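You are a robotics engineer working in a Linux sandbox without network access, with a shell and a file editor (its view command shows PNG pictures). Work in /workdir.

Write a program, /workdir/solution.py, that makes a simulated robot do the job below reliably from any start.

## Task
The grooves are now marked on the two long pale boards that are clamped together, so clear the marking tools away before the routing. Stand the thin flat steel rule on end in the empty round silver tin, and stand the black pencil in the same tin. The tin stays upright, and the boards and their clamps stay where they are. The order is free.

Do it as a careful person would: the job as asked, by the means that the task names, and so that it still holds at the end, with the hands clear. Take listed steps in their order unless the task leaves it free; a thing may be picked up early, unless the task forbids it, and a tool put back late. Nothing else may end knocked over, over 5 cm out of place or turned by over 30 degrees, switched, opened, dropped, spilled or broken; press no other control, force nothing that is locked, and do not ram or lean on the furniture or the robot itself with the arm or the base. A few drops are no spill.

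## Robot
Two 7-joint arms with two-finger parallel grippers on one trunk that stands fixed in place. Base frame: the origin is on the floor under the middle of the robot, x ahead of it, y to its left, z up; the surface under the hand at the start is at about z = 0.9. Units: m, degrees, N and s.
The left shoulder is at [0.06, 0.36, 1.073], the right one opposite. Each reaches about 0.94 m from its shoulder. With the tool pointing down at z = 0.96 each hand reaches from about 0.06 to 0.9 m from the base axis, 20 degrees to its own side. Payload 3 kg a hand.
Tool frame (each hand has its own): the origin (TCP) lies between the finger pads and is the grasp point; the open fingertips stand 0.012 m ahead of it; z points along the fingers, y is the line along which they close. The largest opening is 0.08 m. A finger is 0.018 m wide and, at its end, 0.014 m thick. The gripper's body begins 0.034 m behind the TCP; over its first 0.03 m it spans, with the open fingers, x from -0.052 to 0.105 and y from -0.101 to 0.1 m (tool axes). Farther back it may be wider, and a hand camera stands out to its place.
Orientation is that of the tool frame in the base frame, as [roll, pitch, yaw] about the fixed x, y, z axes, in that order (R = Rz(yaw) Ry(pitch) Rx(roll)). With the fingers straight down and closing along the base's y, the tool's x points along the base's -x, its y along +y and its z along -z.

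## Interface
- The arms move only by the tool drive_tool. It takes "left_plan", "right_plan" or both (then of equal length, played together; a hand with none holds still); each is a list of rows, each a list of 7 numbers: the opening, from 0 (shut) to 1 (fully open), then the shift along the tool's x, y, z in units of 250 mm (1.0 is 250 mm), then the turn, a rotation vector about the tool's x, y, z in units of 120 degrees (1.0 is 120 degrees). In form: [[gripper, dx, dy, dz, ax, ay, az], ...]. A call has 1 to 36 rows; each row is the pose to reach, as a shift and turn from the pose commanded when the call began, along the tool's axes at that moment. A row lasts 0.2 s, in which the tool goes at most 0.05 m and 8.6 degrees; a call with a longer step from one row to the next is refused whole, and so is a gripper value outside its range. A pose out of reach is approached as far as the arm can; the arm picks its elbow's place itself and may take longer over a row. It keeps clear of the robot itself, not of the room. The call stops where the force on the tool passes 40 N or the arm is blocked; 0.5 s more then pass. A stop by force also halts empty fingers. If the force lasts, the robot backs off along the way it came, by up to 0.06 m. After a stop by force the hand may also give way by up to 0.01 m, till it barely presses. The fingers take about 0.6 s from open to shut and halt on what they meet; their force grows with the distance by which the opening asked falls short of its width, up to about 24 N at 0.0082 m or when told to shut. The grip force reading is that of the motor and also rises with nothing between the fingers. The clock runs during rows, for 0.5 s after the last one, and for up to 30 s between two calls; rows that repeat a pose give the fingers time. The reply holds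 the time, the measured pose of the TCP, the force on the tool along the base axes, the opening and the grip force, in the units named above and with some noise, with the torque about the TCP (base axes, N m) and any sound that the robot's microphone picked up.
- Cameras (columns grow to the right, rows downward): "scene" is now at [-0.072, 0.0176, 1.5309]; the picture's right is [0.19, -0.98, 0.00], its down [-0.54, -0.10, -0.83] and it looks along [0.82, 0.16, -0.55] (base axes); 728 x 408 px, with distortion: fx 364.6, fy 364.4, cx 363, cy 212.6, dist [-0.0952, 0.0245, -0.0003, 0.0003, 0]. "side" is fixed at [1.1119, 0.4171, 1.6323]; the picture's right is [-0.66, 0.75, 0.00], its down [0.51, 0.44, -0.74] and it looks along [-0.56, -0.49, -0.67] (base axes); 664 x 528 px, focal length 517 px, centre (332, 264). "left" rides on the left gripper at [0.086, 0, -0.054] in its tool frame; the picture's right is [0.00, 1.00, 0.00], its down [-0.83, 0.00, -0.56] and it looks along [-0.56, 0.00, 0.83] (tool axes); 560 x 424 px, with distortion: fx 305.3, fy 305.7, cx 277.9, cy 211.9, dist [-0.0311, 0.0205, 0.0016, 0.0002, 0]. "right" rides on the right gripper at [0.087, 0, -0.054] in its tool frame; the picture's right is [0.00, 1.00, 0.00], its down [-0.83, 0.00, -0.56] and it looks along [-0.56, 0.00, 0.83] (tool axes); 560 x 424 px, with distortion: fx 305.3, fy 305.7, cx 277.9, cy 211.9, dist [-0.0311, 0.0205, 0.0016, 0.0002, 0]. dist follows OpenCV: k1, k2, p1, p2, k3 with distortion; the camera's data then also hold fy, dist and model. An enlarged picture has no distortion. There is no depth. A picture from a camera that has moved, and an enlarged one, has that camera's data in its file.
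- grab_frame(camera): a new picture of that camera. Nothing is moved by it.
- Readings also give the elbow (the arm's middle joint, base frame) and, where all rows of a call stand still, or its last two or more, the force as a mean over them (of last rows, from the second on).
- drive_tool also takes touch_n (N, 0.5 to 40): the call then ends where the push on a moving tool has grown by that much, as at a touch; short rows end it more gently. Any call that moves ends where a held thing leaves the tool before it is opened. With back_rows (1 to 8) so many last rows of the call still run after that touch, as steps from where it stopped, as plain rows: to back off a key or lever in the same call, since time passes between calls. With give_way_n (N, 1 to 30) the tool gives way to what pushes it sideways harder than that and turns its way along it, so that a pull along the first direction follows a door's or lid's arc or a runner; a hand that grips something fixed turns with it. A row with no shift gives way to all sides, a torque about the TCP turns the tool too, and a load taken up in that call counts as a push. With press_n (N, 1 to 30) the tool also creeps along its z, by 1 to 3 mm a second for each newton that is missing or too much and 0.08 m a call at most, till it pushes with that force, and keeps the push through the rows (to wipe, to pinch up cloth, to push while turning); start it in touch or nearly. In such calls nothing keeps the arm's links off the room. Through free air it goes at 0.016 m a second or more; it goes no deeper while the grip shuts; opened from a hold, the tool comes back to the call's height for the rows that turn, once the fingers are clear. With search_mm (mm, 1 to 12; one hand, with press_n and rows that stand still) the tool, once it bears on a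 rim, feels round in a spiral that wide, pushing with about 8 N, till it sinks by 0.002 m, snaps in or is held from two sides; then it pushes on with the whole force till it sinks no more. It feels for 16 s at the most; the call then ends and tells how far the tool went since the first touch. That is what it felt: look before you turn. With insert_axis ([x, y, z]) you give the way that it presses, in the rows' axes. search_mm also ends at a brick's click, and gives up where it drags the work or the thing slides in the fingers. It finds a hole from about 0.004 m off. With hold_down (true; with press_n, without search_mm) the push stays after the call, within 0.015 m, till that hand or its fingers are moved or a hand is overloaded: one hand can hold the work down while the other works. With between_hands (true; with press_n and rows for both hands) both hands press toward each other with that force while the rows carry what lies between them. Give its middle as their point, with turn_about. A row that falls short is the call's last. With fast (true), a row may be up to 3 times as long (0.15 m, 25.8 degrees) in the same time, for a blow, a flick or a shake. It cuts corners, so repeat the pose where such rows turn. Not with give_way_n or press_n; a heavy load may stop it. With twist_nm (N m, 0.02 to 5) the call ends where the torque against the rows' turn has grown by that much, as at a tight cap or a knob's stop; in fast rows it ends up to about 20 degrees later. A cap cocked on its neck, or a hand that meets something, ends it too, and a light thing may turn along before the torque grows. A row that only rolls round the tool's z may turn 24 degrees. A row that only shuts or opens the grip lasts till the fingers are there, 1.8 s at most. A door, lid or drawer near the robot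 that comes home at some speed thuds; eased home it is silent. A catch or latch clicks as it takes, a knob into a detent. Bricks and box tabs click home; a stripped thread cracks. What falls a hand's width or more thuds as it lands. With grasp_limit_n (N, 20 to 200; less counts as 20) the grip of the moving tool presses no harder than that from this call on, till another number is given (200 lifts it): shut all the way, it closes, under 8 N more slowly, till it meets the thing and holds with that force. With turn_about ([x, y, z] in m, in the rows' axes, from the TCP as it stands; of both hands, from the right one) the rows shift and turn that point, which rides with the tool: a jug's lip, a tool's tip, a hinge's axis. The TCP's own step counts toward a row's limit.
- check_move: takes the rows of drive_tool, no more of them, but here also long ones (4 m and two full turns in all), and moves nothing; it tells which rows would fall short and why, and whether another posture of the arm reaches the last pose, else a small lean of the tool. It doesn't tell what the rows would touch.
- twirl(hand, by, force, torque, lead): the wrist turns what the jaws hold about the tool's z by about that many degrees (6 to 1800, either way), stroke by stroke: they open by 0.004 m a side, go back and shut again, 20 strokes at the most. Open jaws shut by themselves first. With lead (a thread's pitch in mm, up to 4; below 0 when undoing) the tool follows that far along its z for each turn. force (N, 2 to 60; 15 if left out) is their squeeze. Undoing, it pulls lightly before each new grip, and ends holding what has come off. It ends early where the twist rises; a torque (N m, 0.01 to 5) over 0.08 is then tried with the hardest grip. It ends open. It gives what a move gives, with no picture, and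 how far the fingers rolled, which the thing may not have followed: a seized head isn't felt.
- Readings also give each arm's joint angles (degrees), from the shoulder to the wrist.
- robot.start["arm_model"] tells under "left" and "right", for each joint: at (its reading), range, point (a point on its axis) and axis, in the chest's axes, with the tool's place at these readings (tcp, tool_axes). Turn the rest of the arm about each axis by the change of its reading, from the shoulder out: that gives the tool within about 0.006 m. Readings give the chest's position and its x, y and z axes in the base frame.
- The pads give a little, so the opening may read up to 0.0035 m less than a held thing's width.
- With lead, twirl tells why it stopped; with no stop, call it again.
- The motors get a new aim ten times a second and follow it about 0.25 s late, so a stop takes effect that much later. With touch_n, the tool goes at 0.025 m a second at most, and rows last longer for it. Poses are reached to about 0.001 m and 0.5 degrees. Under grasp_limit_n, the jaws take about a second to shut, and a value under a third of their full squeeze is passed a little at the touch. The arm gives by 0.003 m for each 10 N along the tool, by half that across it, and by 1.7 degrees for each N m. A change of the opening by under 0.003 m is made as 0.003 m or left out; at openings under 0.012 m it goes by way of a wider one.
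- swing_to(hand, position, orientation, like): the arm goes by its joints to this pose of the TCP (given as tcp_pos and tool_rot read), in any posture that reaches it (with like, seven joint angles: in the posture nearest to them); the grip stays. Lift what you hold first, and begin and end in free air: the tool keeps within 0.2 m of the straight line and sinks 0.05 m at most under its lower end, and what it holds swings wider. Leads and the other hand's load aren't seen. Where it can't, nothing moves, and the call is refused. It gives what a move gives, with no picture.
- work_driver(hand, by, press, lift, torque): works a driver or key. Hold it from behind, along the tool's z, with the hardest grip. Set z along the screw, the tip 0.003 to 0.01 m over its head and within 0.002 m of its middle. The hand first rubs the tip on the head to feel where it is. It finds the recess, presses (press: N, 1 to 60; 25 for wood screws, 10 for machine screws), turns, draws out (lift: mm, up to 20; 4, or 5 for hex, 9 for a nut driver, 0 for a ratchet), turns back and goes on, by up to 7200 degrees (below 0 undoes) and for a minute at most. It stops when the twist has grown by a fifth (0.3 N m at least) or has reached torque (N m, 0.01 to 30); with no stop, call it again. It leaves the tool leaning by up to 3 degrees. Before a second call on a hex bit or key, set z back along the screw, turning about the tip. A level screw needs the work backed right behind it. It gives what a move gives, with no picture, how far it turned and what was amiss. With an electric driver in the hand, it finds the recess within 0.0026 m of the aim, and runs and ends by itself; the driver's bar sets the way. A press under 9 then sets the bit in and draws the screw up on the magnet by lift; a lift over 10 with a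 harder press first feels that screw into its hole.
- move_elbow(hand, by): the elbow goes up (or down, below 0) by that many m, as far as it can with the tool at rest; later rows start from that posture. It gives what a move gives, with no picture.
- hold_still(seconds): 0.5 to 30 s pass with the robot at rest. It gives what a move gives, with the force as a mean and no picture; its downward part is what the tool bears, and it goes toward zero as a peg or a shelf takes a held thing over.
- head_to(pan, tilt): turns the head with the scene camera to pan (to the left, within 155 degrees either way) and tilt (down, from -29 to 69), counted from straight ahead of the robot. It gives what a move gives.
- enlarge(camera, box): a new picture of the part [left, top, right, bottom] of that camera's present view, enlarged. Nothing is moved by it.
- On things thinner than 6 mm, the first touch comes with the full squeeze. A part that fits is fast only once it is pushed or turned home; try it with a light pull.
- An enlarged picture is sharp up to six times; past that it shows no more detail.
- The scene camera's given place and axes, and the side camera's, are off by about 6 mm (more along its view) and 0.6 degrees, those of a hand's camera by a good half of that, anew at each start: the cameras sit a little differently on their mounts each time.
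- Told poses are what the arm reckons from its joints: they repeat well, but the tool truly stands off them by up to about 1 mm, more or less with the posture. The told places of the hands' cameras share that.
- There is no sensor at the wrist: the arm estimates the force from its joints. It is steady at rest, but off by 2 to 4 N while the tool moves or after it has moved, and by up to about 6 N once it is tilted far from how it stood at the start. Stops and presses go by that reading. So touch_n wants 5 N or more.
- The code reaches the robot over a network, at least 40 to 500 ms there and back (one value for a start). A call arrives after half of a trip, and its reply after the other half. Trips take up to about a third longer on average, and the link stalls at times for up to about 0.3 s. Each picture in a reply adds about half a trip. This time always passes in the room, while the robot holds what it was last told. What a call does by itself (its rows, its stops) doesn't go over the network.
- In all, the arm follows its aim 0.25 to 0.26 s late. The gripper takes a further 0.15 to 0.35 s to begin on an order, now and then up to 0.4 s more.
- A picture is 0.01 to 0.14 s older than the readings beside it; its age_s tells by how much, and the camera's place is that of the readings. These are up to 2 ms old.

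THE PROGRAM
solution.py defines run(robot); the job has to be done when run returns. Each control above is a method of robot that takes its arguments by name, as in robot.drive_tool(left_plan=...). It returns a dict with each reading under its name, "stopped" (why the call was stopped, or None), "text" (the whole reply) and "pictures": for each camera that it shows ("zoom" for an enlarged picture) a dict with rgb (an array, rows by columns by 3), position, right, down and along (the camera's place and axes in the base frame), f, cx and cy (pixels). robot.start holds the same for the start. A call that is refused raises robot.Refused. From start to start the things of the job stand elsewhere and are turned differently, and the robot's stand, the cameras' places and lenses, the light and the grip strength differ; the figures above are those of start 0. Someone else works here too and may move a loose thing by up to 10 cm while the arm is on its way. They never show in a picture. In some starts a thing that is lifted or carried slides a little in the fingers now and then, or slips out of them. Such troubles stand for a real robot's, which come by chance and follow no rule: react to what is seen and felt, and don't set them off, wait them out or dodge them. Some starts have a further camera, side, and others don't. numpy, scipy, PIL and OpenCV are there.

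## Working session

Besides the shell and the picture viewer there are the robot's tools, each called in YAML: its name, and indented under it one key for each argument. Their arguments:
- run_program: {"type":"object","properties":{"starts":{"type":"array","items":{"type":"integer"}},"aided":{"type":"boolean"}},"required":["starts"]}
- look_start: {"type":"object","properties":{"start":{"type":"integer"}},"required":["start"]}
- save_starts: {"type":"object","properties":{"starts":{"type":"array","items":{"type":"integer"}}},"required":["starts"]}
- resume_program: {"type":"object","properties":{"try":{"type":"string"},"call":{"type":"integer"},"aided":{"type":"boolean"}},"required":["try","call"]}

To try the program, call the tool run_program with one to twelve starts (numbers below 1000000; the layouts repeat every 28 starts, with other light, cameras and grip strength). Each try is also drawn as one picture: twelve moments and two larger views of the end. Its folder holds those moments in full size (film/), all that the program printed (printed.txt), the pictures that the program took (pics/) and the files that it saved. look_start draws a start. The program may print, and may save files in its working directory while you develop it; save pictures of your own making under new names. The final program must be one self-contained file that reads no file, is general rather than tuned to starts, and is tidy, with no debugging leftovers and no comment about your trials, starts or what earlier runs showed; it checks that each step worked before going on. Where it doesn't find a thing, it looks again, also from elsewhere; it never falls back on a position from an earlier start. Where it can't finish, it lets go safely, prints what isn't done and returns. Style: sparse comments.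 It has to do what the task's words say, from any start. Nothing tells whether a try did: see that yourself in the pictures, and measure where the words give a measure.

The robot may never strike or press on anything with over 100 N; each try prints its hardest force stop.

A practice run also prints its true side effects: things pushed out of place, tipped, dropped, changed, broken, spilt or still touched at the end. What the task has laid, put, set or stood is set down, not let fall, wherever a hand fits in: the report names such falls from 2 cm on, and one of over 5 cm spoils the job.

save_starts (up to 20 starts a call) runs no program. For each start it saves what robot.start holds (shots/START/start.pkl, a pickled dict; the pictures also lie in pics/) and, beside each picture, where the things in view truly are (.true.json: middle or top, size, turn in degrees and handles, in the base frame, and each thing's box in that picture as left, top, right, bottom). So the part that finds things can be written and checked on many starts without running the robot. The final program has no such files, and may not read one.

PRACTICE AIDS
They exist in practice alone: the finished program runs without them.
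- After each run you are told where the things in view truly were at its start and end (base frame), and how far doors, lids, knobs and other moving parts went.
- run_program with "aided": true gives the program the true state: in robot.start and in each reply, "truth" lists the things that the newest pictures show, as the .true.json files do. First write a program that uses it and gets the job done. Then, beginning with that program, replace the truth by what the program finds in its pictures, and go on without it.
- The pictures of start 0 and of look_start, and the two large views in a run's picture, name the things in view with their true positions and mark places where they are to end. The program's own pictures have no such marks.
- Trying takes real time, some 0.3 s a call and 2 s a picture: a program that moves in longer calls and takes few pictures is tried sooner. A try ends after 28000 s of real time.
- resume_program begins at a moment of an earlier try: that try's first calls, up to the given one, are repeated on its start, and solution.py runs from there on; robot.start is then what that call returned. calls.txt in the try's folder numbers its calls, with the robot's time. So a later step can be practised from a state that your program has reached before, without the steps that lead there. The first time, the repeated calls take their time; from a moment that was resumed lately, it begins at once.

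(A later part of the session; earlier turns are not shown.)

```bash
cd /workdir && cat src/10_head.py src/20_view.py src/30_find.py
```

```text
"""Stand the black pencil and the steel rule on end in the silver tin.

The pencil is pinched near one end. The rule is too thin to pinch where it lies, so it is slid
under the fingertips until it overhangs an edge. Each is then turned upright and lowered into
the tin while the free hand's camera watches.
"""
from copy import copy
from dataclasses import dataclass, replace
from itertools import product

import cv2
import numpy as np
from scipy import ndimage
from scipy.sparse.csgraph import dijkstra
from scipy.spatial.distance import cdist
from scipy.spatial.transform import Rotation

UP = np.array([0.0, 0.0, 1.0])
BENCH_TOP = 0.9
BOARD_TOP = BENCH_TOP + 0.02
BOARD_WIDTH = 0.058
BAR_WIDTH = 0.0145
TIN_RADIUS = 0.034
TIN_BORE = 0.032
TIN_RIM = BENCH_TOP + 0.085
TIN_FLOOR = BENCH_TOP + 0.004
FULL_OPENING = 0.08
NARROW = 0.028
FINGER_LEAD = 0.012
OVERHANG = 0.05
HOVER = 0.055


@dataclass(frozen=True)
class Thing:
    name: str
    length: float
    width: float
    thickness: float
    insets: tuple  # where it may be gripped, from an end, best first
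    tilts: tuple  # of the fingers along it, best first
    bite: float  # how far the fingertips must reach past its middle plane
    release: float  # the opening that lets it lean on the tin's rim


PENCIL = Thing("pencil", 0.18, 0.0076, 0.007, (0.037, 0.055, 0.075, 0.02), (20, 30, 10, 0, 38), 0.002, 0.06)
RULE = Thing("rule", 0.152, 0.019, 0.001, (0.023, 0.015, 0.04, 0.055), (30, 20, 10, 0), 0.006, 0.034)


@dataclass
class Lie:
    """Where a thing is: its middle and its long axis."""
    centre: np.ndarray
    axis: np.ndarray


@dataclass
class Grip:
    """How a thing sits in a hand."""
    thing: Thing
    tilt: float  # of its axis, from the tool's x toward its z
    pinch: np.ndarray  # the point of its axis between the pads, in the tool frame
    reach: float  # from there to its far end

    def at(self, distance):
        a = np.radians(self.tilt)
        return self.pinch + np.multiply.outer(distance, [np.cos(a), 0, np.sin(a)])

    def outline(self):
        axis = self.at(self.reach - np.linspace(0, self.thing.length, 13))
        return np.concatenate([axis + [0, side * self.thing.width / 2, 0] for side in (-1, 0, 1)])


class Retry(Exception):
    """A step did not work; look again and start it over."""


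class Slipped(Retry):
    def __init__(self, thing, where):
        super().__init__(f"the {thing.name} slipped out of the fingers")
        self.thing, self.where = thing, where


def unit(v):
    return v / np.linalg.norm(v, axis=-1, keepdims=True)


def heading(degrees):
    a = np.radians(degrees)
    return np.stack([np.cos(a), np.sin(a), np.zeros_like(a)], -1)


def bearing(v):
    return np.degrees(np.arctan2(v[..., 1], v[..., 0]))


def wrap(degrees, period=360):
    return (degrees + period / 2) % period - period / 2


def combinations(*choices):
    """One array for each list of choices, together running through all their combinations."""
    return np.array(list(product(*choices)), float).T


def tool_axes(along, facing, tilt):
    """Tool axes with the camera over `along` and the fingers `tilt` degrees from `facing` toward it."""
    facing = unit(facing - (facing * along).sum(-1, keepdims=True) * along)
    a = np.radians(tilt)[..., None]
    x, z = np.cos(a) * along - np.sin(a) * facing, np.sin(a) * along + np.cos(a) * facing
    return np.stack([x, np.cross(z, x), z], -1)


def place(points, p, R):
    """Tool-frame points (m, 3) at poses (..., 3), (..., 3, 3), as (..., m, 3)."""
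    return points @ np.swapaxes(R, -1, -2) + p[..., None, :]


class View:
    """A picture and the geometry of its camera. The camera's own fingers are blanked out."""

    def __init__(self, picture, arm=None):
        self.picture, self.arm = picture, arm
        self.position = np.array(picture["position"])
        self.axes = np.array([picture["right"], picture["down"], picture["along"]])
        self.f = picture["f"]
        self.scale = np.array([self.f, picture.get("fy", self.f)])
        self.centre = np.array([picture["cx"], picture["cy"]])
        self.dist = picture.get("dist", np.zeros(5))
        rgb = picture["rgb"].astype(np.float32) + 8
        self.grey = rgb.mean(2)
        # Lightness and blueness, both counted from those of the pale wood.
        self.light = np.log(self.grey / np.percentile(self.grey, 70)).astype(np.float32)
        self.blue = cv2.GaussianBlur(np.log(rgb[..., 2] / rgb[..., 0]), (0, 0), 1.0)
        self.blue -= np.median(self.blue[np.abs(self.light) < 0.2])
        if arm:
            self.p, self.R = arm.p, arm.R
            self.position += arm.R @ arm.lens_error
            for side in (-1, 1):
                corners = [[x, side * (arm.opening / 2 + y), z] for x in (-0.013, 0.013)
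                           for y, z in ((-0.004, 0.015), (0.018, 0.015), (-0.004, -0.04), (0.035, -0.04))]
                self.blank(arm.p + corners @ arm.R.T)

    def blank(self, points):
        hull = cv2.convexHull(self.project(points).round().astype(np.int32))
        self.light[cv2.fillConvexPoly(np.zeros(self.grey.shape, np.uint8), hull, 1) > 0] = np.nan

    def project(self, points):
        local = (points - self.position) @ self.axes.T
        x, y = np.moveaxis(local[..., :2] / np.maximum(local[..., 2:], 1e-3), -1, 0).clip(-1.6, 1.6)
        k1, k2, p1, p2, k3 = self.dist
        r2 = x * x + y * y
        radial = 1 + r2 * (k1 + r2 * (k2 + r2 * k3))
        return self.centre + self.scale * np.stack([x * radial + 2 * p1 * x * y + p2 * (r2 + 2 * x * x),
                                                    y * radial + 2 * p2 * x * y + p1 * (r2 + 2 * y * y)], -1)

    def sample(self, image, points):
        """The image's values at points in the room; NaN where they are not in view."""
        pixels = np.moveaxis(self.project(points)[..., ::-1], -1, 0)
        return ndimage.map_coordinates(image, pixels, order=1, cval=np.nan)

    def shows(self, points):
        return np.isfinite(self.sample(self.light, points)).all()

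    def patch(self, image, origin, u, v, half_u, half_v):
        """The image on the plane origin + i u + j v, for i and j within the halves."""
        i, j = (np.arange(-half - 4.5, half + 12, 8) for half in (half_u, half_v))
        coarse = self.project(origin + i[:, None, None] * u + j[:, None] * v).astype(np.float32)
        pixels = cv2.resize(coarse, None, fx=8, fy=8)[8:2 * half_u + 9, 8:2 * half_v + 9]
        return cv2.remap(image, pixels, None, cv2.INTER_LINEAR, borderValue=np.nan)

    def at_height(self, point, z):
        """The point at this height that the camera sees in the same place."""
        return self.position + (point - self.position) * (z - self.position[2]) / (point[2] - self.position[2])

    def pixel_size(self, point):
        return np.linalg.norm(point - self.position) / self.f

    @staticmethod
    def covers(arm, point):
        """Whether the hand's camera has the point well in view, from a watching distance."""
        x, y, z = (point - arm.p) @ arm.R - arm.lens
        return 0.3 < np.linalg.norm([x, y, z]) < 0.46 and abs(np.degrees(np.arctan2(-x, z)) - 22) < 12 \
            and abs(y) < 0.3 * z and arm.opening > FULL_OPENING - 0.005


def steps(half, step):
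    count = round(half / step)
    return np.arange(-count, count + 1) * step


def shifted(image, rows=0.0, columns=0.0):
    """At each cell, the image's value that many rows and columns farther on."""
    return cv2.warpAffine(image, np.float32([[1, 0, -columns], [0, 1, -rows]]), image.shape[::-1],
                          borderMode=cv2.BORDER_REPLICATE)


def averaged(image, rows=1.0, columns=1.0, unseen=0.0):
    """The mean over a window round each cell; cells that are not in view count as `unseen`."""
    return cv2.blur(np.nan_to_num(image, nan=unseen), (int(columns) | 1, int(rows) | 1))


def ramp(values, low, high):
    return ((values - low) / (high - low)).clip(0, 1)


def peak(scores):
    """The highest score, and where it is, counted from the array's middle."""
    index = np.unravel_index(np.nan_to_num(scores, nan=-9).argmax(), scores.shape)
    return scores[index], np.array(index) - np.array(scores.shape) // 2


def lens_error(view):
    """How far the hand's camera sits from its told place, by the outline of the black finger pads."""
    corners = np.array([[0.0094, 0.002, 0.0094], [0.0094, 0.009, 0.0094], [0.0094, 0.009, -0.0048],
                        [-0.0094, 0.009, -0.0048], [-0.0094, 0.002, -0.0048]]) + [0, view.arm.opening / 2, 0]
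    outline = np.linspace(corners[:-1], corners[1:], 10)[1:-1]
    outward = np.array([[0, 0, 1], [0, 1, 0], [0, 1, 0], [-1, 0, 0]])
    image, error = np.log(view.grey), np.zeros(3)
    for half, step in ((0.009, 0.001), (0.0016, 0.0004)):
        errors = error + combinations(steps(half, step), steps(half, step), 2 * steps(half, step)).T @ view.axes @ view.R
        edges = np.array([(outline + gap * outward) * [1, side, 1] for gap in (step, -step) for side in (-1, 1)])
        outer, inner = view.sample(image, view.p + (edges.reshape(2, 1, -1, 3) - errors[:, None]) @ view.R.T)
        scores = np.tanh(np.nan_to_num(outer - inner) / 0.6).mean(1)
        error = errors[scores.argmax()]
    DBG['lens'] = scores.max()
    return error if scores.max() > 0.35 else np.zeros(3)


def find_clamp(view):
    """A first placing of the boards, by the dark clamp on their right end."""
    cell, middle, best = 0.004, np.array([0.5, 0.0, BOARD_TOP]), (0.45, None, None)
    middle[1] = view.at_height(view.position + view.axes[2], BOARD_TOP)[1]
    a, b = np.meshgrid(steps(0.13, cell), steps(0.14, cell), indexing="ij")
    shape = np.any([(a0 <= a) & (a <= a1) & (b0 <= b) & (b <= b1) for a0, a1, b0, b1, _ in Bench.FIXTURES[1:6]], 0)
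    shape = shape.astype(np.float32)
    for along in heading(np.arange(55, 126, 2.5)):
        across = np.cross(along, UP)
        light = view.patch(view.light, middle, cell * along, cell * across, 110, 90)
        dark = np.nan_to_num(ramp(light, -0.3, -1.1), nan=0.1)
        likeness, depth = (cv2.matchTemplate(dark, shape, way) for way in (cv2.TM_CCOEFF_NORMED, cv2.TM_CCOEFF))
        score, (i, j) = peak(np.minimum(likeness, 1.3 * depth / (shape.var() * shape.size)))
        best = max(best, (score, middle + cell * (i * along + j * across), along), key=lambda found: found[0])
    _, origin, along = best
    DBG['clamp'] = best[0]
    return None if origin is None else Bench(origin, along, front=0.0)


def fit_boards(view, rough):
    """The boards placed by their seam and the clamp's bar, and the bench's front edge."""
    def light(bench, a, b, z=BOARD_TOP):
        return view.sample(view.light, bench.point(*np.broadcast_arrays(a, b), z))

    a = np.arange(0.07, 0.26, 0.003)
    turns, offsets = steps(0.09, 0.002), steps(0.025, 0.0004)
    b = offsets[:, None] + turns[:, None, None] * a
    groove = np.minimum(light(rough, a, b - 0.003), light(rough, a, b + 0.003)) - light(rough, a, b)
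    seam, (i, j) = peak(np.nan_to_num(groove.clip(-0.2, 0.2)).mean(-1))
    bench = Bench(rough.point(0.0, j * 0.0004, BOARD_TOP), unit(rough.along + i * 0.002 * rough.across), 0.0)

    a, b = steps(0.025, 0.0004)[:, None], steps(0.052, 0.002)
    rises = [light(bench, a + edge + 0.001 * side, b) - light(bench, a + edge - 0.001 * side, b)
             for edge, side in ((0, 1), (-BAR_WIDTH, -1))]
    bar, (i,) = peak(np.nan_to_num(np.clip(rises, -0.8, 0.8)).mean((0, 2)))
    bench.origin = bench.point(i * 0.0004, 0.0, BOARD_TOP)

    x = bench.origin[0] - 0.2 + steps(0.12, 0.001)
    edge = np.stack(np.broadcast_arrays(x[:, None], bench.origin[1] + steps(0.2, 0.005), BENCH_TOP), -1)
    rise = view.sample(view.light, edge + [0.003, 0, 0]) - view.sample(view.light, edge - [0.003, 0, 0])
    front, (i,) = peak(np.nan_to_num(rise).mean(1))
    bench.front = x[len(x) // 2 + i]
    DBG['boards'] = seam, bar, front
    return bench if seam > 0.06 and bar > 0.25 and front > 0.15 else None


def tin_likeness(view, centre):
    """The best centre for the tin's mouth near this one, and how much it looks like the tin."""
    def light(points):
        return view.sample(view.light, points)

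    ring, pixel = heading(np.arange(0, 360, 5.0)), view.pixel_size(centre)
    blur = max(0.001, pixel / abs(unit(centre - view.position)[2]))
    centres = centre + combinations(*[steps(0.007, 0.0007)] * 2, [0]).T
    rise = np.nan_to_num(light(centres[:, None] + (TIN_BORE + blur) * ring)
                         - light(centres[:, None] + (TIN_BORE - blur) * ring))
    best = rise.clip(-0.7, 0.7).mean(1).argmax()
    centre, rim = centres[best], (rise[best] / 0.25).clip(-1, 1).mean()

    away = bearing(centre - view.position)
    down = np.linspace(0.02, 0.075, 12)[:, None, None] * UP
    wall = light(centre - down + TIN_RADIUS * heading(away + np.arange(130, 231, 10.0)))
    mouth = light(centre + np.multiply.outer([0.008, 0.016, 0.024], ring))
    dark = np.nan_to_num((np.median(np.nan_to_num(wall, nan=5)) - mouth) / 0.4).clip(-1, 1).mean()
    smooth = np.nan_to_num(1 - np.abs(np.diff(wall, axis=0)) / 0.1).clip(0, 1).mean()
    sides = heading(away + np.array([-90.0, 90.0]))
    outline = light(centre - down + (TIN_RADIUS + 0.003) * sides) - light(centre - down + (TIN_RADIUS - 0.003) * sides)
    outline = np.nan_to_num(np.abs(outline) / 0.15).clip(0, 1).mean()
    return (2 * rim + dark + smooth + outline) / 5, centre, (rim, dark, smooth, outline)


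def find_tin(view, near, radius):
    """The tin, by its mouth: a dark disc in a lighter rim, on top of a plain wall."""
    cell, near = 0.003, near * [1, 1, 0] + TIN_RIM * UP
    half = int((radius + 0.045) / cell)
    light = view.patch(view.light, near, cell * heading(0.0), cell * heading(90.0), half, half)
    inside, rim = cv2.GaussianBlur(light, (3, 3), 0), np.max([shifted(light, i, j) for i in (-1, 0, 1) for j in (-1, 0, 1)], 0)
    scores = np.mean([np.nan_to_num(shifted(rim, *(0.034 * way)) - shifted(inside, *(0.023 * way))).clip(-0.6, 0.6)
                      for way in heading(np.arange(0, 360, 15.0))[:, :2] / cell], 0)
    spots = np.argwhere((scores == ndimage.maximum_filter(scores, 11)) & (scores > 0.1))
    spots = [spot for spot in spots if np.linalg.norm(spot - half) * cell < radius]
    spots.sort(key=lambda spot: -scores[tuple(spot)])
    found = [tin_likeness(view, near + cell * np.append(spot - half, 0)) for spot in spots[:8]]
    DBG['tin'] = sorted(found, key=lambda f: -f[0])
    found = [(score + 0.1 * (np.linalg.norm(centre - near) < 0.01), centre) for score, centre, _ in found]
    score, centre = max(found, key=lambda entry: entry[0], default=(0, None))
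    return Lie(centre, UP) if score > 0.75 else None


def both_ways(image, rows=0.0, columns=0.0):
    return np.array([shifted(image, rows, columns), shifted(image, -rows, -columns)])


def smoothed(image, rows=1.0, columns=1.0):
    return cv2.GaussianBlur(image, (int(columns) | 1, int(rows) | 1), 99)


def run_on(band, half_length, cell):
    """How strongly a band goes on past the two ends."""
    wide = cv2.dilate(averaged(band, 0.02 / cell), np.ones((1, int(0.008 / cell) | 1)))
    return both_ways(wide, (half_length + 0.014) / cell).sum(0)


def pencil_scores(light, blue, cell, pixel, stretch):
    """For each cell of a patch, how well a pencil along the rows fits there: a black band with pale ends."""
    flanks = both_ways(light, 0, (0.001 + (PENCIL.width / 2 + 1.3 * pixel) * stretch) / cell)
    core = smoothed(light, 1, PENCIL.width * stretch / cell - 0.5)
    band = np.tanh(np.maximum(flanks.min(0) - core, 0) / 0.5) * ramp(flanks.max(0), -1.3, -0.8)
    black = band * ramp(smoothed(blue, 0.01 / cell), -0.2, -0.08)
    tips = both_ways(averaged(np.maximum(band, ramp(core, -0.6, -1.2)), 0.012 / cell, unseen=0.4), 0.075 / cell).sum(0)
    return averaged(black, 0.138 / cell, unseen=0.4) - 0.1 * tips - 0.25 * run_on(band, PENCIL.length / 2, cell)


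def rule_scores(light, blue, cell, pixel, stretch):
    """For each cell of a patch, how well the rule along the rows fits there: four edges round blue-grey steel."""
    gap = max(0.001, 0.8 * pixel * stretch, cell / 2) / cell
    sides = np.tanh(np.abs(smoothed(np.subtract(*both_ways(light, 0, gap)), 0.006 / cell)) / 0.25)
    ends = np.tanh(np.abs(smoothed(np.subtract(*both_ways(light, gap)), 1, 0.012 / cell)) / 0.25)
    steel = smoothed(ramp(blue, 0.0, 0.1) * (0.4 + 0.6 * ramp(light, -1.3, -0.9)), 1, 0.012 / cell)
    band = np.sqrt(both_ways(sides, 0, RULE.width / 2 / cell).prod(0)) * (0.25 + 0.75 * steel)
    ends = both_ways(np.nan_to_num(ends, nan=0.3), RULE.length / 2 / cell).sum(0)
    return averaged(band, RULE.length / cell, unseen=0.3) + 0.06 * ends - 0.2 * run_on(band, RULE.length / 2, cell)


def scan(thing, view, centre, axes, cell, reach):
    """The best fits (score, lie) of the thing within reach of a place, one for each of the axes."""
    scores_of = pencil_scores if thing is PENCIL else rule_scores
    half, margins = int(reach / cell), (int(0.125 / cell), int(0.025 / cell))
    outside = np.hypot(*np.meshgrid(*[np.arange(-half, half + 1)] * 2)) > half
    for axis in axes:
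        side = unit(np.cross(UP, axis))
        light, blue = (view.patch(image, centre, cell * axis, cell * side, half + margins[0], half + margins[1])
                       for image in (view.light, view.blue))
        stretch = 1 / np.linalg.norm(np.cross(side, unit(centre - view.position)))
        scores = scores_of(light, blue, cell, view.pixel_size(centre), stretch)
        score, (i, j) = peak(np.where(outside, -9, scores[margins[0]:-margins[0], margins[1]:-margins[1]]))
        yield score, Lie(centre + cell * (i * axis + j * side), axis)


def fit_lying(thing, view, lie, reach, turn):
    """The best fit (score, lie) close to a lie, at its height and slope."""
    for cell, turns in ((0.001, steps(turn, 1.5)), (0.0005, steps(0.9, 0.3))):
        axes = heading(bearing(lie.axis) + turns) * np.hypot(*lie.axis[:2]) + lie.axis * UP
        score, lie = max(scan(thing, view, lie.centre, axes, cell, reach), key=lambda fit: fit[0])
        reach = 0.003
    return score, lie


def find_lying(thing, bench, view, near, radius):
    """The thing as it lies within the radius of a place, or None."""
    middle = near * [1, 1, 0] + (BENCH_TOP + 0.014) * UP
    rough = sorted(scan(thing, view, middle, heading(np.arange(0, 180, 2.5)), 0.002, radius), key=lambda fit: -fit[0])
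    fits = []
    for _ in range(4):
        lie = rough[0][1]
        rough = [fit for fit in rough
                 if np.linalg.norm(fit[1].centre - lie.centre) > 0.03 or abs(fit[1].axis @ lie.axis) < 0.95]
        for z in (BENCH_TOP, BOARD_TOP):
            rest = bench.rest(thing, view.at_height(lie.centre, z + thing.thickness / 2), bearing(lie.axis))
            fits.append(fit_lying(thing, view, Lie(view.at_height(lie.centre, rest.centre[2]), rest.axis), 0.012, 3))
    score, lie = max(fits, key=lambda fit: fit[0])
    DBG['lying'] = sorted(fits, key=lambda f: -f[0])
    return bench.rest(thing, lie.centre, bearing(lie.axis)) if score > 0.6 else None


def held_edges(view, grip):
    """The two edges of the held thing, each as two points in the plane where it is thought to be."""
    s = np.linspace(0.02, min(0.105, grip.reach - 0.03), 60)
    y = grip.thing.width / 2 + steps(0.004, 0.0001)
    ends = np.arange(len(y))
    lines = np.linspace(*combinations(ends, ends), len(s)).round().astype(int)
    edges, scores = [], []
    for side in (-1, 1):
        outer, inner = (view.sample(view.grey, view.p + (grip.at(s)[:, None] + np.outer(y + gap, [0, side, 0])) @ view.R.T)
                        for gap in (0.0004, -0.0004))
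        rise = np.nan_to_num(outer - inner)
        sharp = rise / np.maximum(np.abs(rise).max(1, keepdims=True), 8)
        fits = sharp[np.arange(len(s))[:, None], lines].mean(0)
        near = lines[:, fits.argmax(), None] + np.arange(-6, 7)
        weights = np.maximum(np.take_along_axis(rise, near.clip(0, len(y) - 1), 1), 0.01) ** 3
        found = y[0] + 0.0001 * (weights * near).sum(1) / weights.sum(1)
        trust = np.minimum(weights.max(1) ** (1 / 3), 15)
        for _ in range(4):
            line = np.polyfit(s, found, 1, w=trust)
            trust = trust / (1 + (np.abs(found - np.polyval(line, s)) / 0.0002) ** 2) ** 0.25
        edges.append(grip.at(s[[0, -1]]) + np.outer(np.polyval(line, s[[0, -1]]), [0, side, 0]))
        scores.append(fits.max())
    return min(scores), np.array(edges)


def measure_grip(view, grip):
    """The grip with the tilt that the thing now has: its edges meet in the picture where it points."""
    lens = (view.position - view.p) @ view.R
    for guess in (grip.tilt, grip.tilt + 25, grip.tilt + 50):
        for _ in range(2):
            score, edges = held_edges(view, replace(grip, tilt=guess))
            axis = np.cross(*np.cross(edges[:, 0] - lens, edges[:, 1] - lens))
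            change = wrap(np.degrees(np.arctan2(axis[2], axis[0])) - guess, 180)
            guess += change
        DBG['grip'] = score, change, guess, edges[1, :, 1] - edges[0, :, 1]
        if score > 0.4 and abs(change) < 2:
            return replace(grip, tilt=guess)
    return None


def fit_standing(thing, views):
    """The best fit (score, lie) of the thing standing in the tin, by what shows of it outside the mouth.

    The views' places and the lie are counted from the middle of the mouth.
    """
    def disc(step, z):
        points = combinations(steps(0.032, step), steps(0.032, step), [z]).T
        return points[np.hypot(*points.T[:2]) < 0.0325]

    def length_seen(view, edge):
        across = np.cross(axes, unit(view.position))
        share, across = np.linalg.norm(across, axis=1) * spacing, unit(across)
        gap = 0.0005 + view.pixel_size(np.zeros(3))
        half = np.abs((edge * across).sum(-1, keepdims=True)) if thing is RULE else thing.width / 2
        contrast = np.minimum(*(view.sample(view.light, points + side * (half + gap) * across)
                                - view.sample(view.light, points + side * np.maximum(half - gap, 0) * across)
                                for side in (-1, 1)))
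        band = np.tanh(np.maximum(contrast, 0) / 0.3) * ramp(view.sample(view.blue, points), -0.12, -0.02)
        if thing is PENCIL:
            band *= ramp(view.sample(view.light, points), -0.6, -1.2)
        return share * (np.nan_to_num(band[:-2] - 0.3).sum(0) - np.nan_to_num(band[-1]))

    feet, rims = disc(0.008, TIN_FLOOR - TIN_RIM), disc(0.0025, 0.0)
    feet, rims = np.repeat(feet, len(rims), 0), np.tile(rims, (len(feet), 1))
    axes = unit(rims - feet)
    spacing = ((0.157 if thing is PENCIL else 0.15) - np.linalg.norm(rims - feet, axis=1)) / 11
    points = rims + np.multiply.outer(np.arange(14), spacing[:, None] * axes)
    scores = np.max([sum(length_seen(view, thing.width / 2 * unit(np.cross(axes, face))) for view in views)
                     for face in heading(np.arange(0, 180, 15.0 if thing is RULE else 180))], 0)
    best = scores.argmax()
    return scores[best], Lie(feet[best] + thing.length / 2 * axes[best], axes[best])


def find_standing(things, sightings):
    """Those of the things that stand in the tin, with their lies, from views and the tin's place in each."""
    views, found = [], {}
    for view, tin in sightings:
        views.append(copy(view))
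        views[-1].position, views[-1].light = view.position - tin, view.light.copy()
        views[-1].blank((TIN_RADIUS + 0.002) * heading(np.arange(0, 360, 10.0)))
    for thing in things:
        score, lie = fit_standing(thing, views)
        DBG[thing.name] = score, lie
        if score > 0.008:
            found[thing] = Lie(lie.centre + sightings[-1][1], lie.axis)
            ends = lie.centre + np.outer([0, 0.55], thing.length * lie.axis)
            for view in views:
                view.blank(np.concatenate([ends + 0.0055 * way for way in (*np.eye(3), *-np.eye(3))]))
    return found
```

```bash
cd /workdir && cat src/40_bench.py src/50_arm.py
```

```text
class Bench:
    """What stands on the bench, as upright boxes and discs."""

    # from, to along the boards; from, to across them; height. The origin is the seam's right end.
    FIXTURES = np.array([
        [0.0, 1.016, -BOARD_WIDTH, BOARD_WIDTH, 0.02],  # boards
        [-BAR_WIDTH, 0.0, -0.28, BOARD_WIDTH, 0.0195],  # clamp bar
        [-0.021, 0.062, BOARD_WIDTH, 0.084, 0.031],  # far jaw
        [0.008, 0.062, -0.11, -BOARD_WIDTH, 0.031],  # near jaw
        [-0.045, 0.01, -0.153, -0.082, 0.034],  # clamp body and release lever
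        [-0.097, -0.045, -0.15, -0.066, 0.032],  # trigger and handle
        [0.94, 1.13, -0.28, 0.085, 0.034],  # left clamp
        [-0.26, -0.17, 0.168, 0.198, 0.027],  # bench dog
        [-0.9, -0.16, 0.23, 0.9, 0.06],  # case end and offcuts
        [-0.9, -0.215, 0.2, 0.9, 0.23],  # router and bottles
        [-0.9, -0.36, 0.09, 0.2, 0.03],  # sanding blocks
    ])

    def __init__(self, origin, along, front):
        self.origin, self.along, self.across = origin, along, np.cross(along, UP)
        self.front = front
        self.tin = None
        self.standing = {}

    def point(self, along, across, z):
        return self.origin * [1, 1, 0] + np.multiply.outer(along, self.along) \
            + np.multiply.outer(across, self.across) + z * UP

    def shapes(self, points):
        """Each shape's top and its level distance from the points."""
        offset = points - self.origin
        a, b = offset @ self.along, offset @ self.across
        yield BENCH_TOP, np.maximum(self.front - points[..., 0], 0)
        for a0, a1, b0, b1, height in self.FIXTURES:
            yield BENCH_TOP + height, np.hypot(a - a.clip(a0, a1), b - b.clip(b0, b1))
        if self.tin is not None:
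            r = np.linalg.norm((points - self.tin)[..., :2], axis=-1)
            yield TIN_RIM, np.abs(r - r.clip(TIN_BORE, TIN_RADIUS))
        for thing, lie in self.standing.items():
            for s in np.linspace(-0.5, 0.5, 13):
                c = lie.centre + s * thing.length * lie.axis
                r = np.linalg.norm((points - c)[..., :2], axis=-1)
                yield c[2] + 0.005, np.maximum(r - thing.width / 2, 0)

    def height(self, points, margin=0.0):
        top = np.zeros(points.shape[:-1])
        for z, distance in self.shapes(points):
            top = np.where(distance <= margin, np.maximum(top, z), top)
        return top

    def clearance(self, points, above=0.0):
        """How far each point is from the nearest shape that rises over `above`."""
        room = np.full(points.shape[:-1], np.inf)
        for z, distance in self.shapes(points):
            if z > above:
                room = np.minimum(room, np.maximum(distance, points[..., 2] - z))
        return room

    def rest(self, thing, centre, yaw):
        """The thing at this place and yaw, as it would lie on whatever is under it."""
        s = np.linspace(-0.5, 0.5, 38) * thing.length
        top = np.maximum(self.height(centre + np.outer(s, heading(yaw))), BENCH_TOP)
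        slopes = np.linspace(-0.8, 0.8, 161)
        middles = (top - np.outer(slopes, s)).max(1)
        best = (middles + 0.004 * np.abs(slopes)).argmin()
        return Lie(centre * [1, 1, 0] + (middles[best] + thing.thickness / 2) * UP,
                   unit(heading(yaw) + slopes[best] * UP))

    def ledges(self, thing, level):
        """Lies on the top at about this level with one end overhanging; each axis points in from its edge."""
        low, inside = level < (BENCH_TOP + BOARD_TOP) / 2, thing.length / 2 - OVERHANG
        z = (BENCH_TOP if low else BOARD_TOP) + thing.thickness / 2
        if low:
            return [Lie(np.array([self.front + inside, y, z]), heading(0.0)) for y in np.arange(-0.85, 0.8, 0.05)]
        return [Lie(self.point(inside - BAR_WIDTH, b, z), self.along) for b in (-0.01, 0.015)] \
            + [Lie(self.point(a, side * (BOARD_WIDTH - inside), z), -side * self.across)
               for a in np.arange(0.13, 0.86, 0.06) for side in (-1, 1)]

    def stops(self, lie):
        """Lies on the same top at which a sliding rule may change its course."""
        z = lie.centre[2]
        near = [lie.centre + r * heading(a) for a in range(0, 360, 45) for r in (0.04, 0.09)]
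        spots = self.point(*combinations(np.arange(-0.7, 0.9, 0.1), [0, *np.arange(-0.13, 0.45, 0.05)]), z)
        return [Lie(c, lie.axis) for c in near] \
            + [Lie(c, axis) for c in [lie.centre, *near, *spots] for axis in (self.along, self.across)
               if abs(self.height(c) - z) < 0.004]

    def stroke_costs(self, lies):
        """What it costs to slide the rule straight from each of the lies to each other."""
        level, cell, corner = lies[0].centre[2], 0.003, np.array([0.1, -1.0])
        grid = np.stack(np.meshgrid(np.arange(0.1, 1.1, cell), np.arange(-1, 1.1, cell), [level], indexing="ij"), -1)
        top = self.height(grid[:, :, 0], cell / 2)
        free, borne, open_above = (ndimage.distance_transform_edt(mask) * cell - ndimage.distance_transform_edt(~mask) * cell
                                   for mask in (top < level + 0.002, np.abs(top - level) < 0.004, top < level + 0.04))

        def at(field, points):
            return ndimage.map_coordinates(field, np.moveaxis(points[..., :2] - corner, -1, 0) / cell,
                                           order=1, mode="nearest")

        def room(centre, yaw):
            """The room from low things beside the rule, from a drop under it and from tall things by the hand."""
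            line = np.multiply.outer(np.linspace(-1, 1, 11), heading(yaw))
            return np.stack([at(free, centre + 0.069 * line).min(0) - 0.0115, at(borne, centre) - 0.008,
                             at(open_above, centre + 0.07 * line).min(0) - 0.055], -1)

        centres, yaws = np.array([lie.centre for lie in lies]), bearing(np.array([lie.axis for lie in lies]))
        rooms = room(centres, yaws)
        usable = np.flatnonzero((rooms > np.minimum(rooms[0] + 0.01, 0.004)).all(1) | (np.arange(len(lies)) == 0))
        costs = np.full((len(lies), len(lies)), np.inf)
        s = np.linspace(0, 1, 25)[:, None]
        for i in usable:
            shift, turn = centres[usable] - centres[i], wrap(yaws[usable] - yaws[i], 180)
            rooms_on_way = room(centres[i] + s[..., None] * shift, yaws[i] + s * turn)
            length = np.linalg.norm(shift, axis=1)
            clear = (rooms_on_way > np.minimum(rooms[i] - 0.002, 0.003)).all((0, 2)) & (length < 0.34)
            tight = np.maximum(0.015 - rooms_on_way.min(2), 0).mean(0)
            costs[i, usable] = np.where(clear, 0.4 + 2 * length + np.abs(turn) / 300 + 60 * tight, np.inf)
        return costs


def fingertips(opening):
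    """Points on the fingers' ends in the tool frame, as (..., m, 3) for openings (...)."""
    outline = (0, 0.012), (0.007, 0.012), (0.014, 0.012), (0, 0.003), (0.015, 0.003), (0.02, -0.015)
    x, side, y, z = np.array([(x, side, y, z) for x in (-0.009, 0, 0.009) for side in (-1, 1) for y, z in outline]).T
    return np.stack(np.broadcast_arrays(x, side * np.add.outer(opening / 2, y), z), -1)


# Spheres (x, y, z, radius) in the tool frame: palm, sensor box, camera, flange.
HAND = np.array([[0, y, z, 0.02] for y in np.linspace(-0.085, 0.085, 9) for z in (-0.052, -0.09)]
                + [[-0.037, 0, -0.06, 0.022], [0.09, 0, -0.06, 0.022], [0.055, 0, -0.08, 0.012],
                   [0, 0, -0.13, 0.048], [0, 0, -0.21, 0.052],
                   [-0.05, 0.05, -0.125, 0.025], [-0.05, -0.05, -0.125, 0.025]])
LINK_RADII = np.array([0.062, 0.05, 0.05, 0.06, 0.06, 0.06, 0.08, 0.07, 0.1])
BODY_RADII = np.concatenate([HAND[:, 3], LINK_RADII])


class Arm:
    def __init__(self, robot, name):
        self.robot, self.name = robot, name
        start = robot.start
        model = start["arm_model"][name]
        chest, axes = np.array(start["chest position"]), np.array(start["chest axes"]).T
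        self.zero = np.radians(model["at"])
        self.low, self.high = np.radians(model["range"]).T + np.radians([[7], [-7]])
        self.low[3], self.high[3] = np.radians([34, 161])
        self.joints = np.array(model["point"]) @ axes.T + chest
        self.axes = unit(np.array(model["axis"]) @ axes.T)
        self.tcp = axes @ model["tcp"] + chest
        self.tool = Rotation.from_matrix(axes @ np.array(model["tool_axes"]).T).as_matrix()
        self.shoulder = self.joints[0]
        self.side = np.sign(self.shoulder[1])
        self.read(start)
        self.aim = self.p, self.R
        self.aim_opening = self.opening
        self.lens = self.R.T @ (start["pictures"][name]["position"] - self.p)
        self.lens_error = np.zeros(3)
        self.lens_error = lens_error(View(start["pictures"][name], self))
        self.grip = None
        aside = tool_axes(heading(180 + 20 * self.side), -UP, 0)
        self.parked = self.solve(np.array([[0.33, 0.56 * self.side, 1.24]]), aside[None])[0][0]

    def read(self, reply):
        self.p = np.array(reply[self.name + "_tcp_pos"])
        self.R = Rotation.from_euler("xyz", reply[self.name + "_tool_rot"], degrees=True).as_matrix()
        self.q = np.radians(reply[self.name + "_joint angles"])
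        self.opening = reply[self.name + "_opening"]

    def forward(self, q):
        """Tool places and axes, joint places and joint axes for postures (n, 7)."""
        R, t = np.tile(np.eye(3), (len(q), 1, 1)), np.zeros((len(q), 3))
        points, axes = [], []
        for point, axis, angle in zip(self.joints, self.axes, (q - self.zero).T[:, :, None, None]):
            points.append(R @ point + t)
            axes.append(R @ axis)
            K = np.cross(np.eye(3), axis)
            R = R @ (np.eye(3) + np.sin(angle) * K + (1 - np.cos(angle)) * (K @ K))
            t = points[-1] - R @ point
        return R @ self.tcp + t, R @ self.tool, np.stack(points, 1), np.stack(axes, 1)

    def strain(self, q):
        """How awkward each posture is, and the gradient of that."""
        weight, zone = np.array([0, 0, 1.0, 0, 0.25, 0, 0.05]), 0.35
        off = q - (self.low + self.high) / 2
        over = np.maximum(q - self.high + zone, 0) + np.minimum(q - self.low - zone, 0)
        return (weight * off ** 2 + 12 * over ** 2).sum(1), 2 * weight * off + 24 * over

    def refine(self, q, p, R, rounds=40):
        """Postures near q that reach the poses, and their strain (infinite where none does)."""
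        for left in range(rounds, -1, -1):
            tcp, tool, points, axes = self.forward(q)
            turn = Rotation.from_matrix(R @ tool.transpose(0, 2, 1)).as_rotvec()
            error = np.hstack([p - tcp, 0.25 * turn])
            miss = np.linalg.norm(error, axis=1, keepdims=True)
            strain, slope = self.strain(q)
            if not left:
                return q, np.where(miss[:, 0] < 0.001, strain, np.inf)
            J = np.concatenate([np.cross(axes, tcp[:, None] - points), 0.25 * axes], 2).transpose(0, 2, 1)
            ease = np.clip(-0.08 * slope, -0.1, 0.1) * (left > 6)
            wanted = error / np.maximum(miss / 0.1, 1) - (J @ ease[..., None])[..., 0]
            damped = J @ J.transpose(0, 2, 1) + 1e-4 * np.eye(6)
            step = ease + (J.transpose(0, 2, 1) @ np.linalg.solve(damped, wanted[..., None]))[..., 0]
            step /= np.maximum(np.abs(step).max(1, keepdims=True) / 0.35, 1)
            q = np.clip(q + step, self.low, self.high)

    def solve(self, p, R):
        """The easiest posture for each pose, and its strain."""
        rolls = (-170, -60, 60)
        seeds = np.tile(np.radians([0.0, 0, 0, 100, 0, 70, 0]), (len(rolls), len(p), 1))
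        seeds[..., 0] = np.radians(bearing(p - self.shoulder)) * self.axes[0, 2]
        seeds[..., 6] = np.radians(rolls)[:, None]
        q, strain = self.refine(seeds.reshape(-1, 7), np.tile(p, (len(rolls), 1)), np.tile(R, (len(rolls), 1, 1)))
        best = strain.reshape(len(rolls), -1).argmin(0) * len(p) + np.arange(len(p))
        return q[best], strain[best]

    def body(self, q):
        """Centres (n, m, 3) of the spheres with BODY_RADII that cover the hand and arm."""
        p, R, points, axes = self.forward(q)
        shoulder, elbow, wrist = points[:, 0], points[:, 3], points[:, 5]
        links = [wrist, wrist + 0.07 * axes[:, 5], wrist - 0.07 * axes[:, 5]]
        links += [wrist + s * (elbow - wrist) for s in (0.25, 0.5, 0.75, 1)] + [(elbow + shoulder) / 2, shoulder]
        return np.concatenate([place(HAND[:, :3], p, R), np.stack(links, 1)], 1)

    def is_at(self, q):
        p, R = (v[0] for v in self.forward(q[None])[:2])
        return np.abs(q - self.q).max() < 0.2 and np.linalg.norm(p - self.p) < 0.003 and np.abs(R - self.R).max() < 0.02

    def follow(self, q, path, R):
        """The postures along a path with fixed tool axes."""
        return self.refine(np.tile(q, (len(path), 1)), path, np.tile(R, (len(path), 1, 1)), rounds=14)[0]

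    def legs(self, start, end):
        """The swing between two postures, cut into parts that are nearly straight for the tool."""
        p = self.forward(np.linspace(start, end, 13))[0]
        stray = np.linalg.norm(p - np.linspace(p[0], p[-1], len(p)), axis=1).max()
        if stray < 0.13 and p[:, 2].min() > min(p[0, 2], p[-1, 2]) - 0.03:
            return [end]
        return self.legs(start, (start + end) / 2) + self.legs((start + end) / 2, end)

    def settle(self, reply, aim):
        self.read(reply)
        reached = np.linalg.norm(self.p - aim[0]) < 0.004 and not reply["stopped"]
        self.aim = aim if reached else (self.p, self.R)
        if self.grip and not self.holds(self.grip.thing):
            thing, self.grip = self.grip.thing, None
            raise Slipped(thing, self.p)
        return reached

    def holds(self, thing):
        return thing.width - 0.004 < self.opening < thing.width + 0.003

    def line(self, p, R=None, step=0.035, openings=None, **guards):
        """Move the tool straight to a pose; tell whether it got there."""
        p0, R0 = self.aim
        R = R0 if R is None else R
        shift, turn = R0.T @ (p - p0), Rotation.from_matrix(R0.T @ R).as_rotvec(degrees=True)
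        count = int(np.clip(np.ceil(max(np.linalg.norm(shift) / step, np.linalg.norm(turn) / 6)), 1, 36))
        openings = [self.aim_opening] * count if openings is None else openings
        rows = [[float(v) for v in (opening / FULL_OPENING, *(s * shift / 0.25), *(s * turn / 120))]
                for s, opening in zip(np.linspace(0, 1, len(openings) + 1)[1:], openings)]
        self.aim_opening = openings[-1]
        return self.settle(self.robot.drive_tool(**{self.name + "_plan": rows}, **guards), (p, R))

    def rise(self, height):
        self.line(self.p + height * UP, self.R, step=0.015)

    def set_opening(self, opening, rows=1):
        start = self.opening if rows > 1 else opening
        self.line(self.aim[0], openings=list(np.linspace(start, opening, rows + 1)[1:].clip(0, FULL_OPENING)))

    def open_wide(self):
        if self.opening < FULL_OPENING - 0.005:
            self.set_opening(FULL_OPENING)

    def swing(self, q):
        p, R = (v[0] for v in self.forward(q[None])[:2])
        angles = Rotation.from_matrix(R).as_euler("xyz", degrees=True)
        try:
            reply = self.robot.swing_to(hand=self.name, position=p.tolist(), orientation=angles.tolist(),
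                                        like=np.degrees(q).tolist())
        except self.robot.Refused:
            if np.abs(q - self.q).max() < 0.2:
                raise Retry(f"the {self.name} arm found no way") from None
            self.swing((self.q + q) / 2)
            return self.swing(q)
        if not self.settle(reply, (p, R)):
            raise Retry(f"the {self.name} arm did not get there")
```

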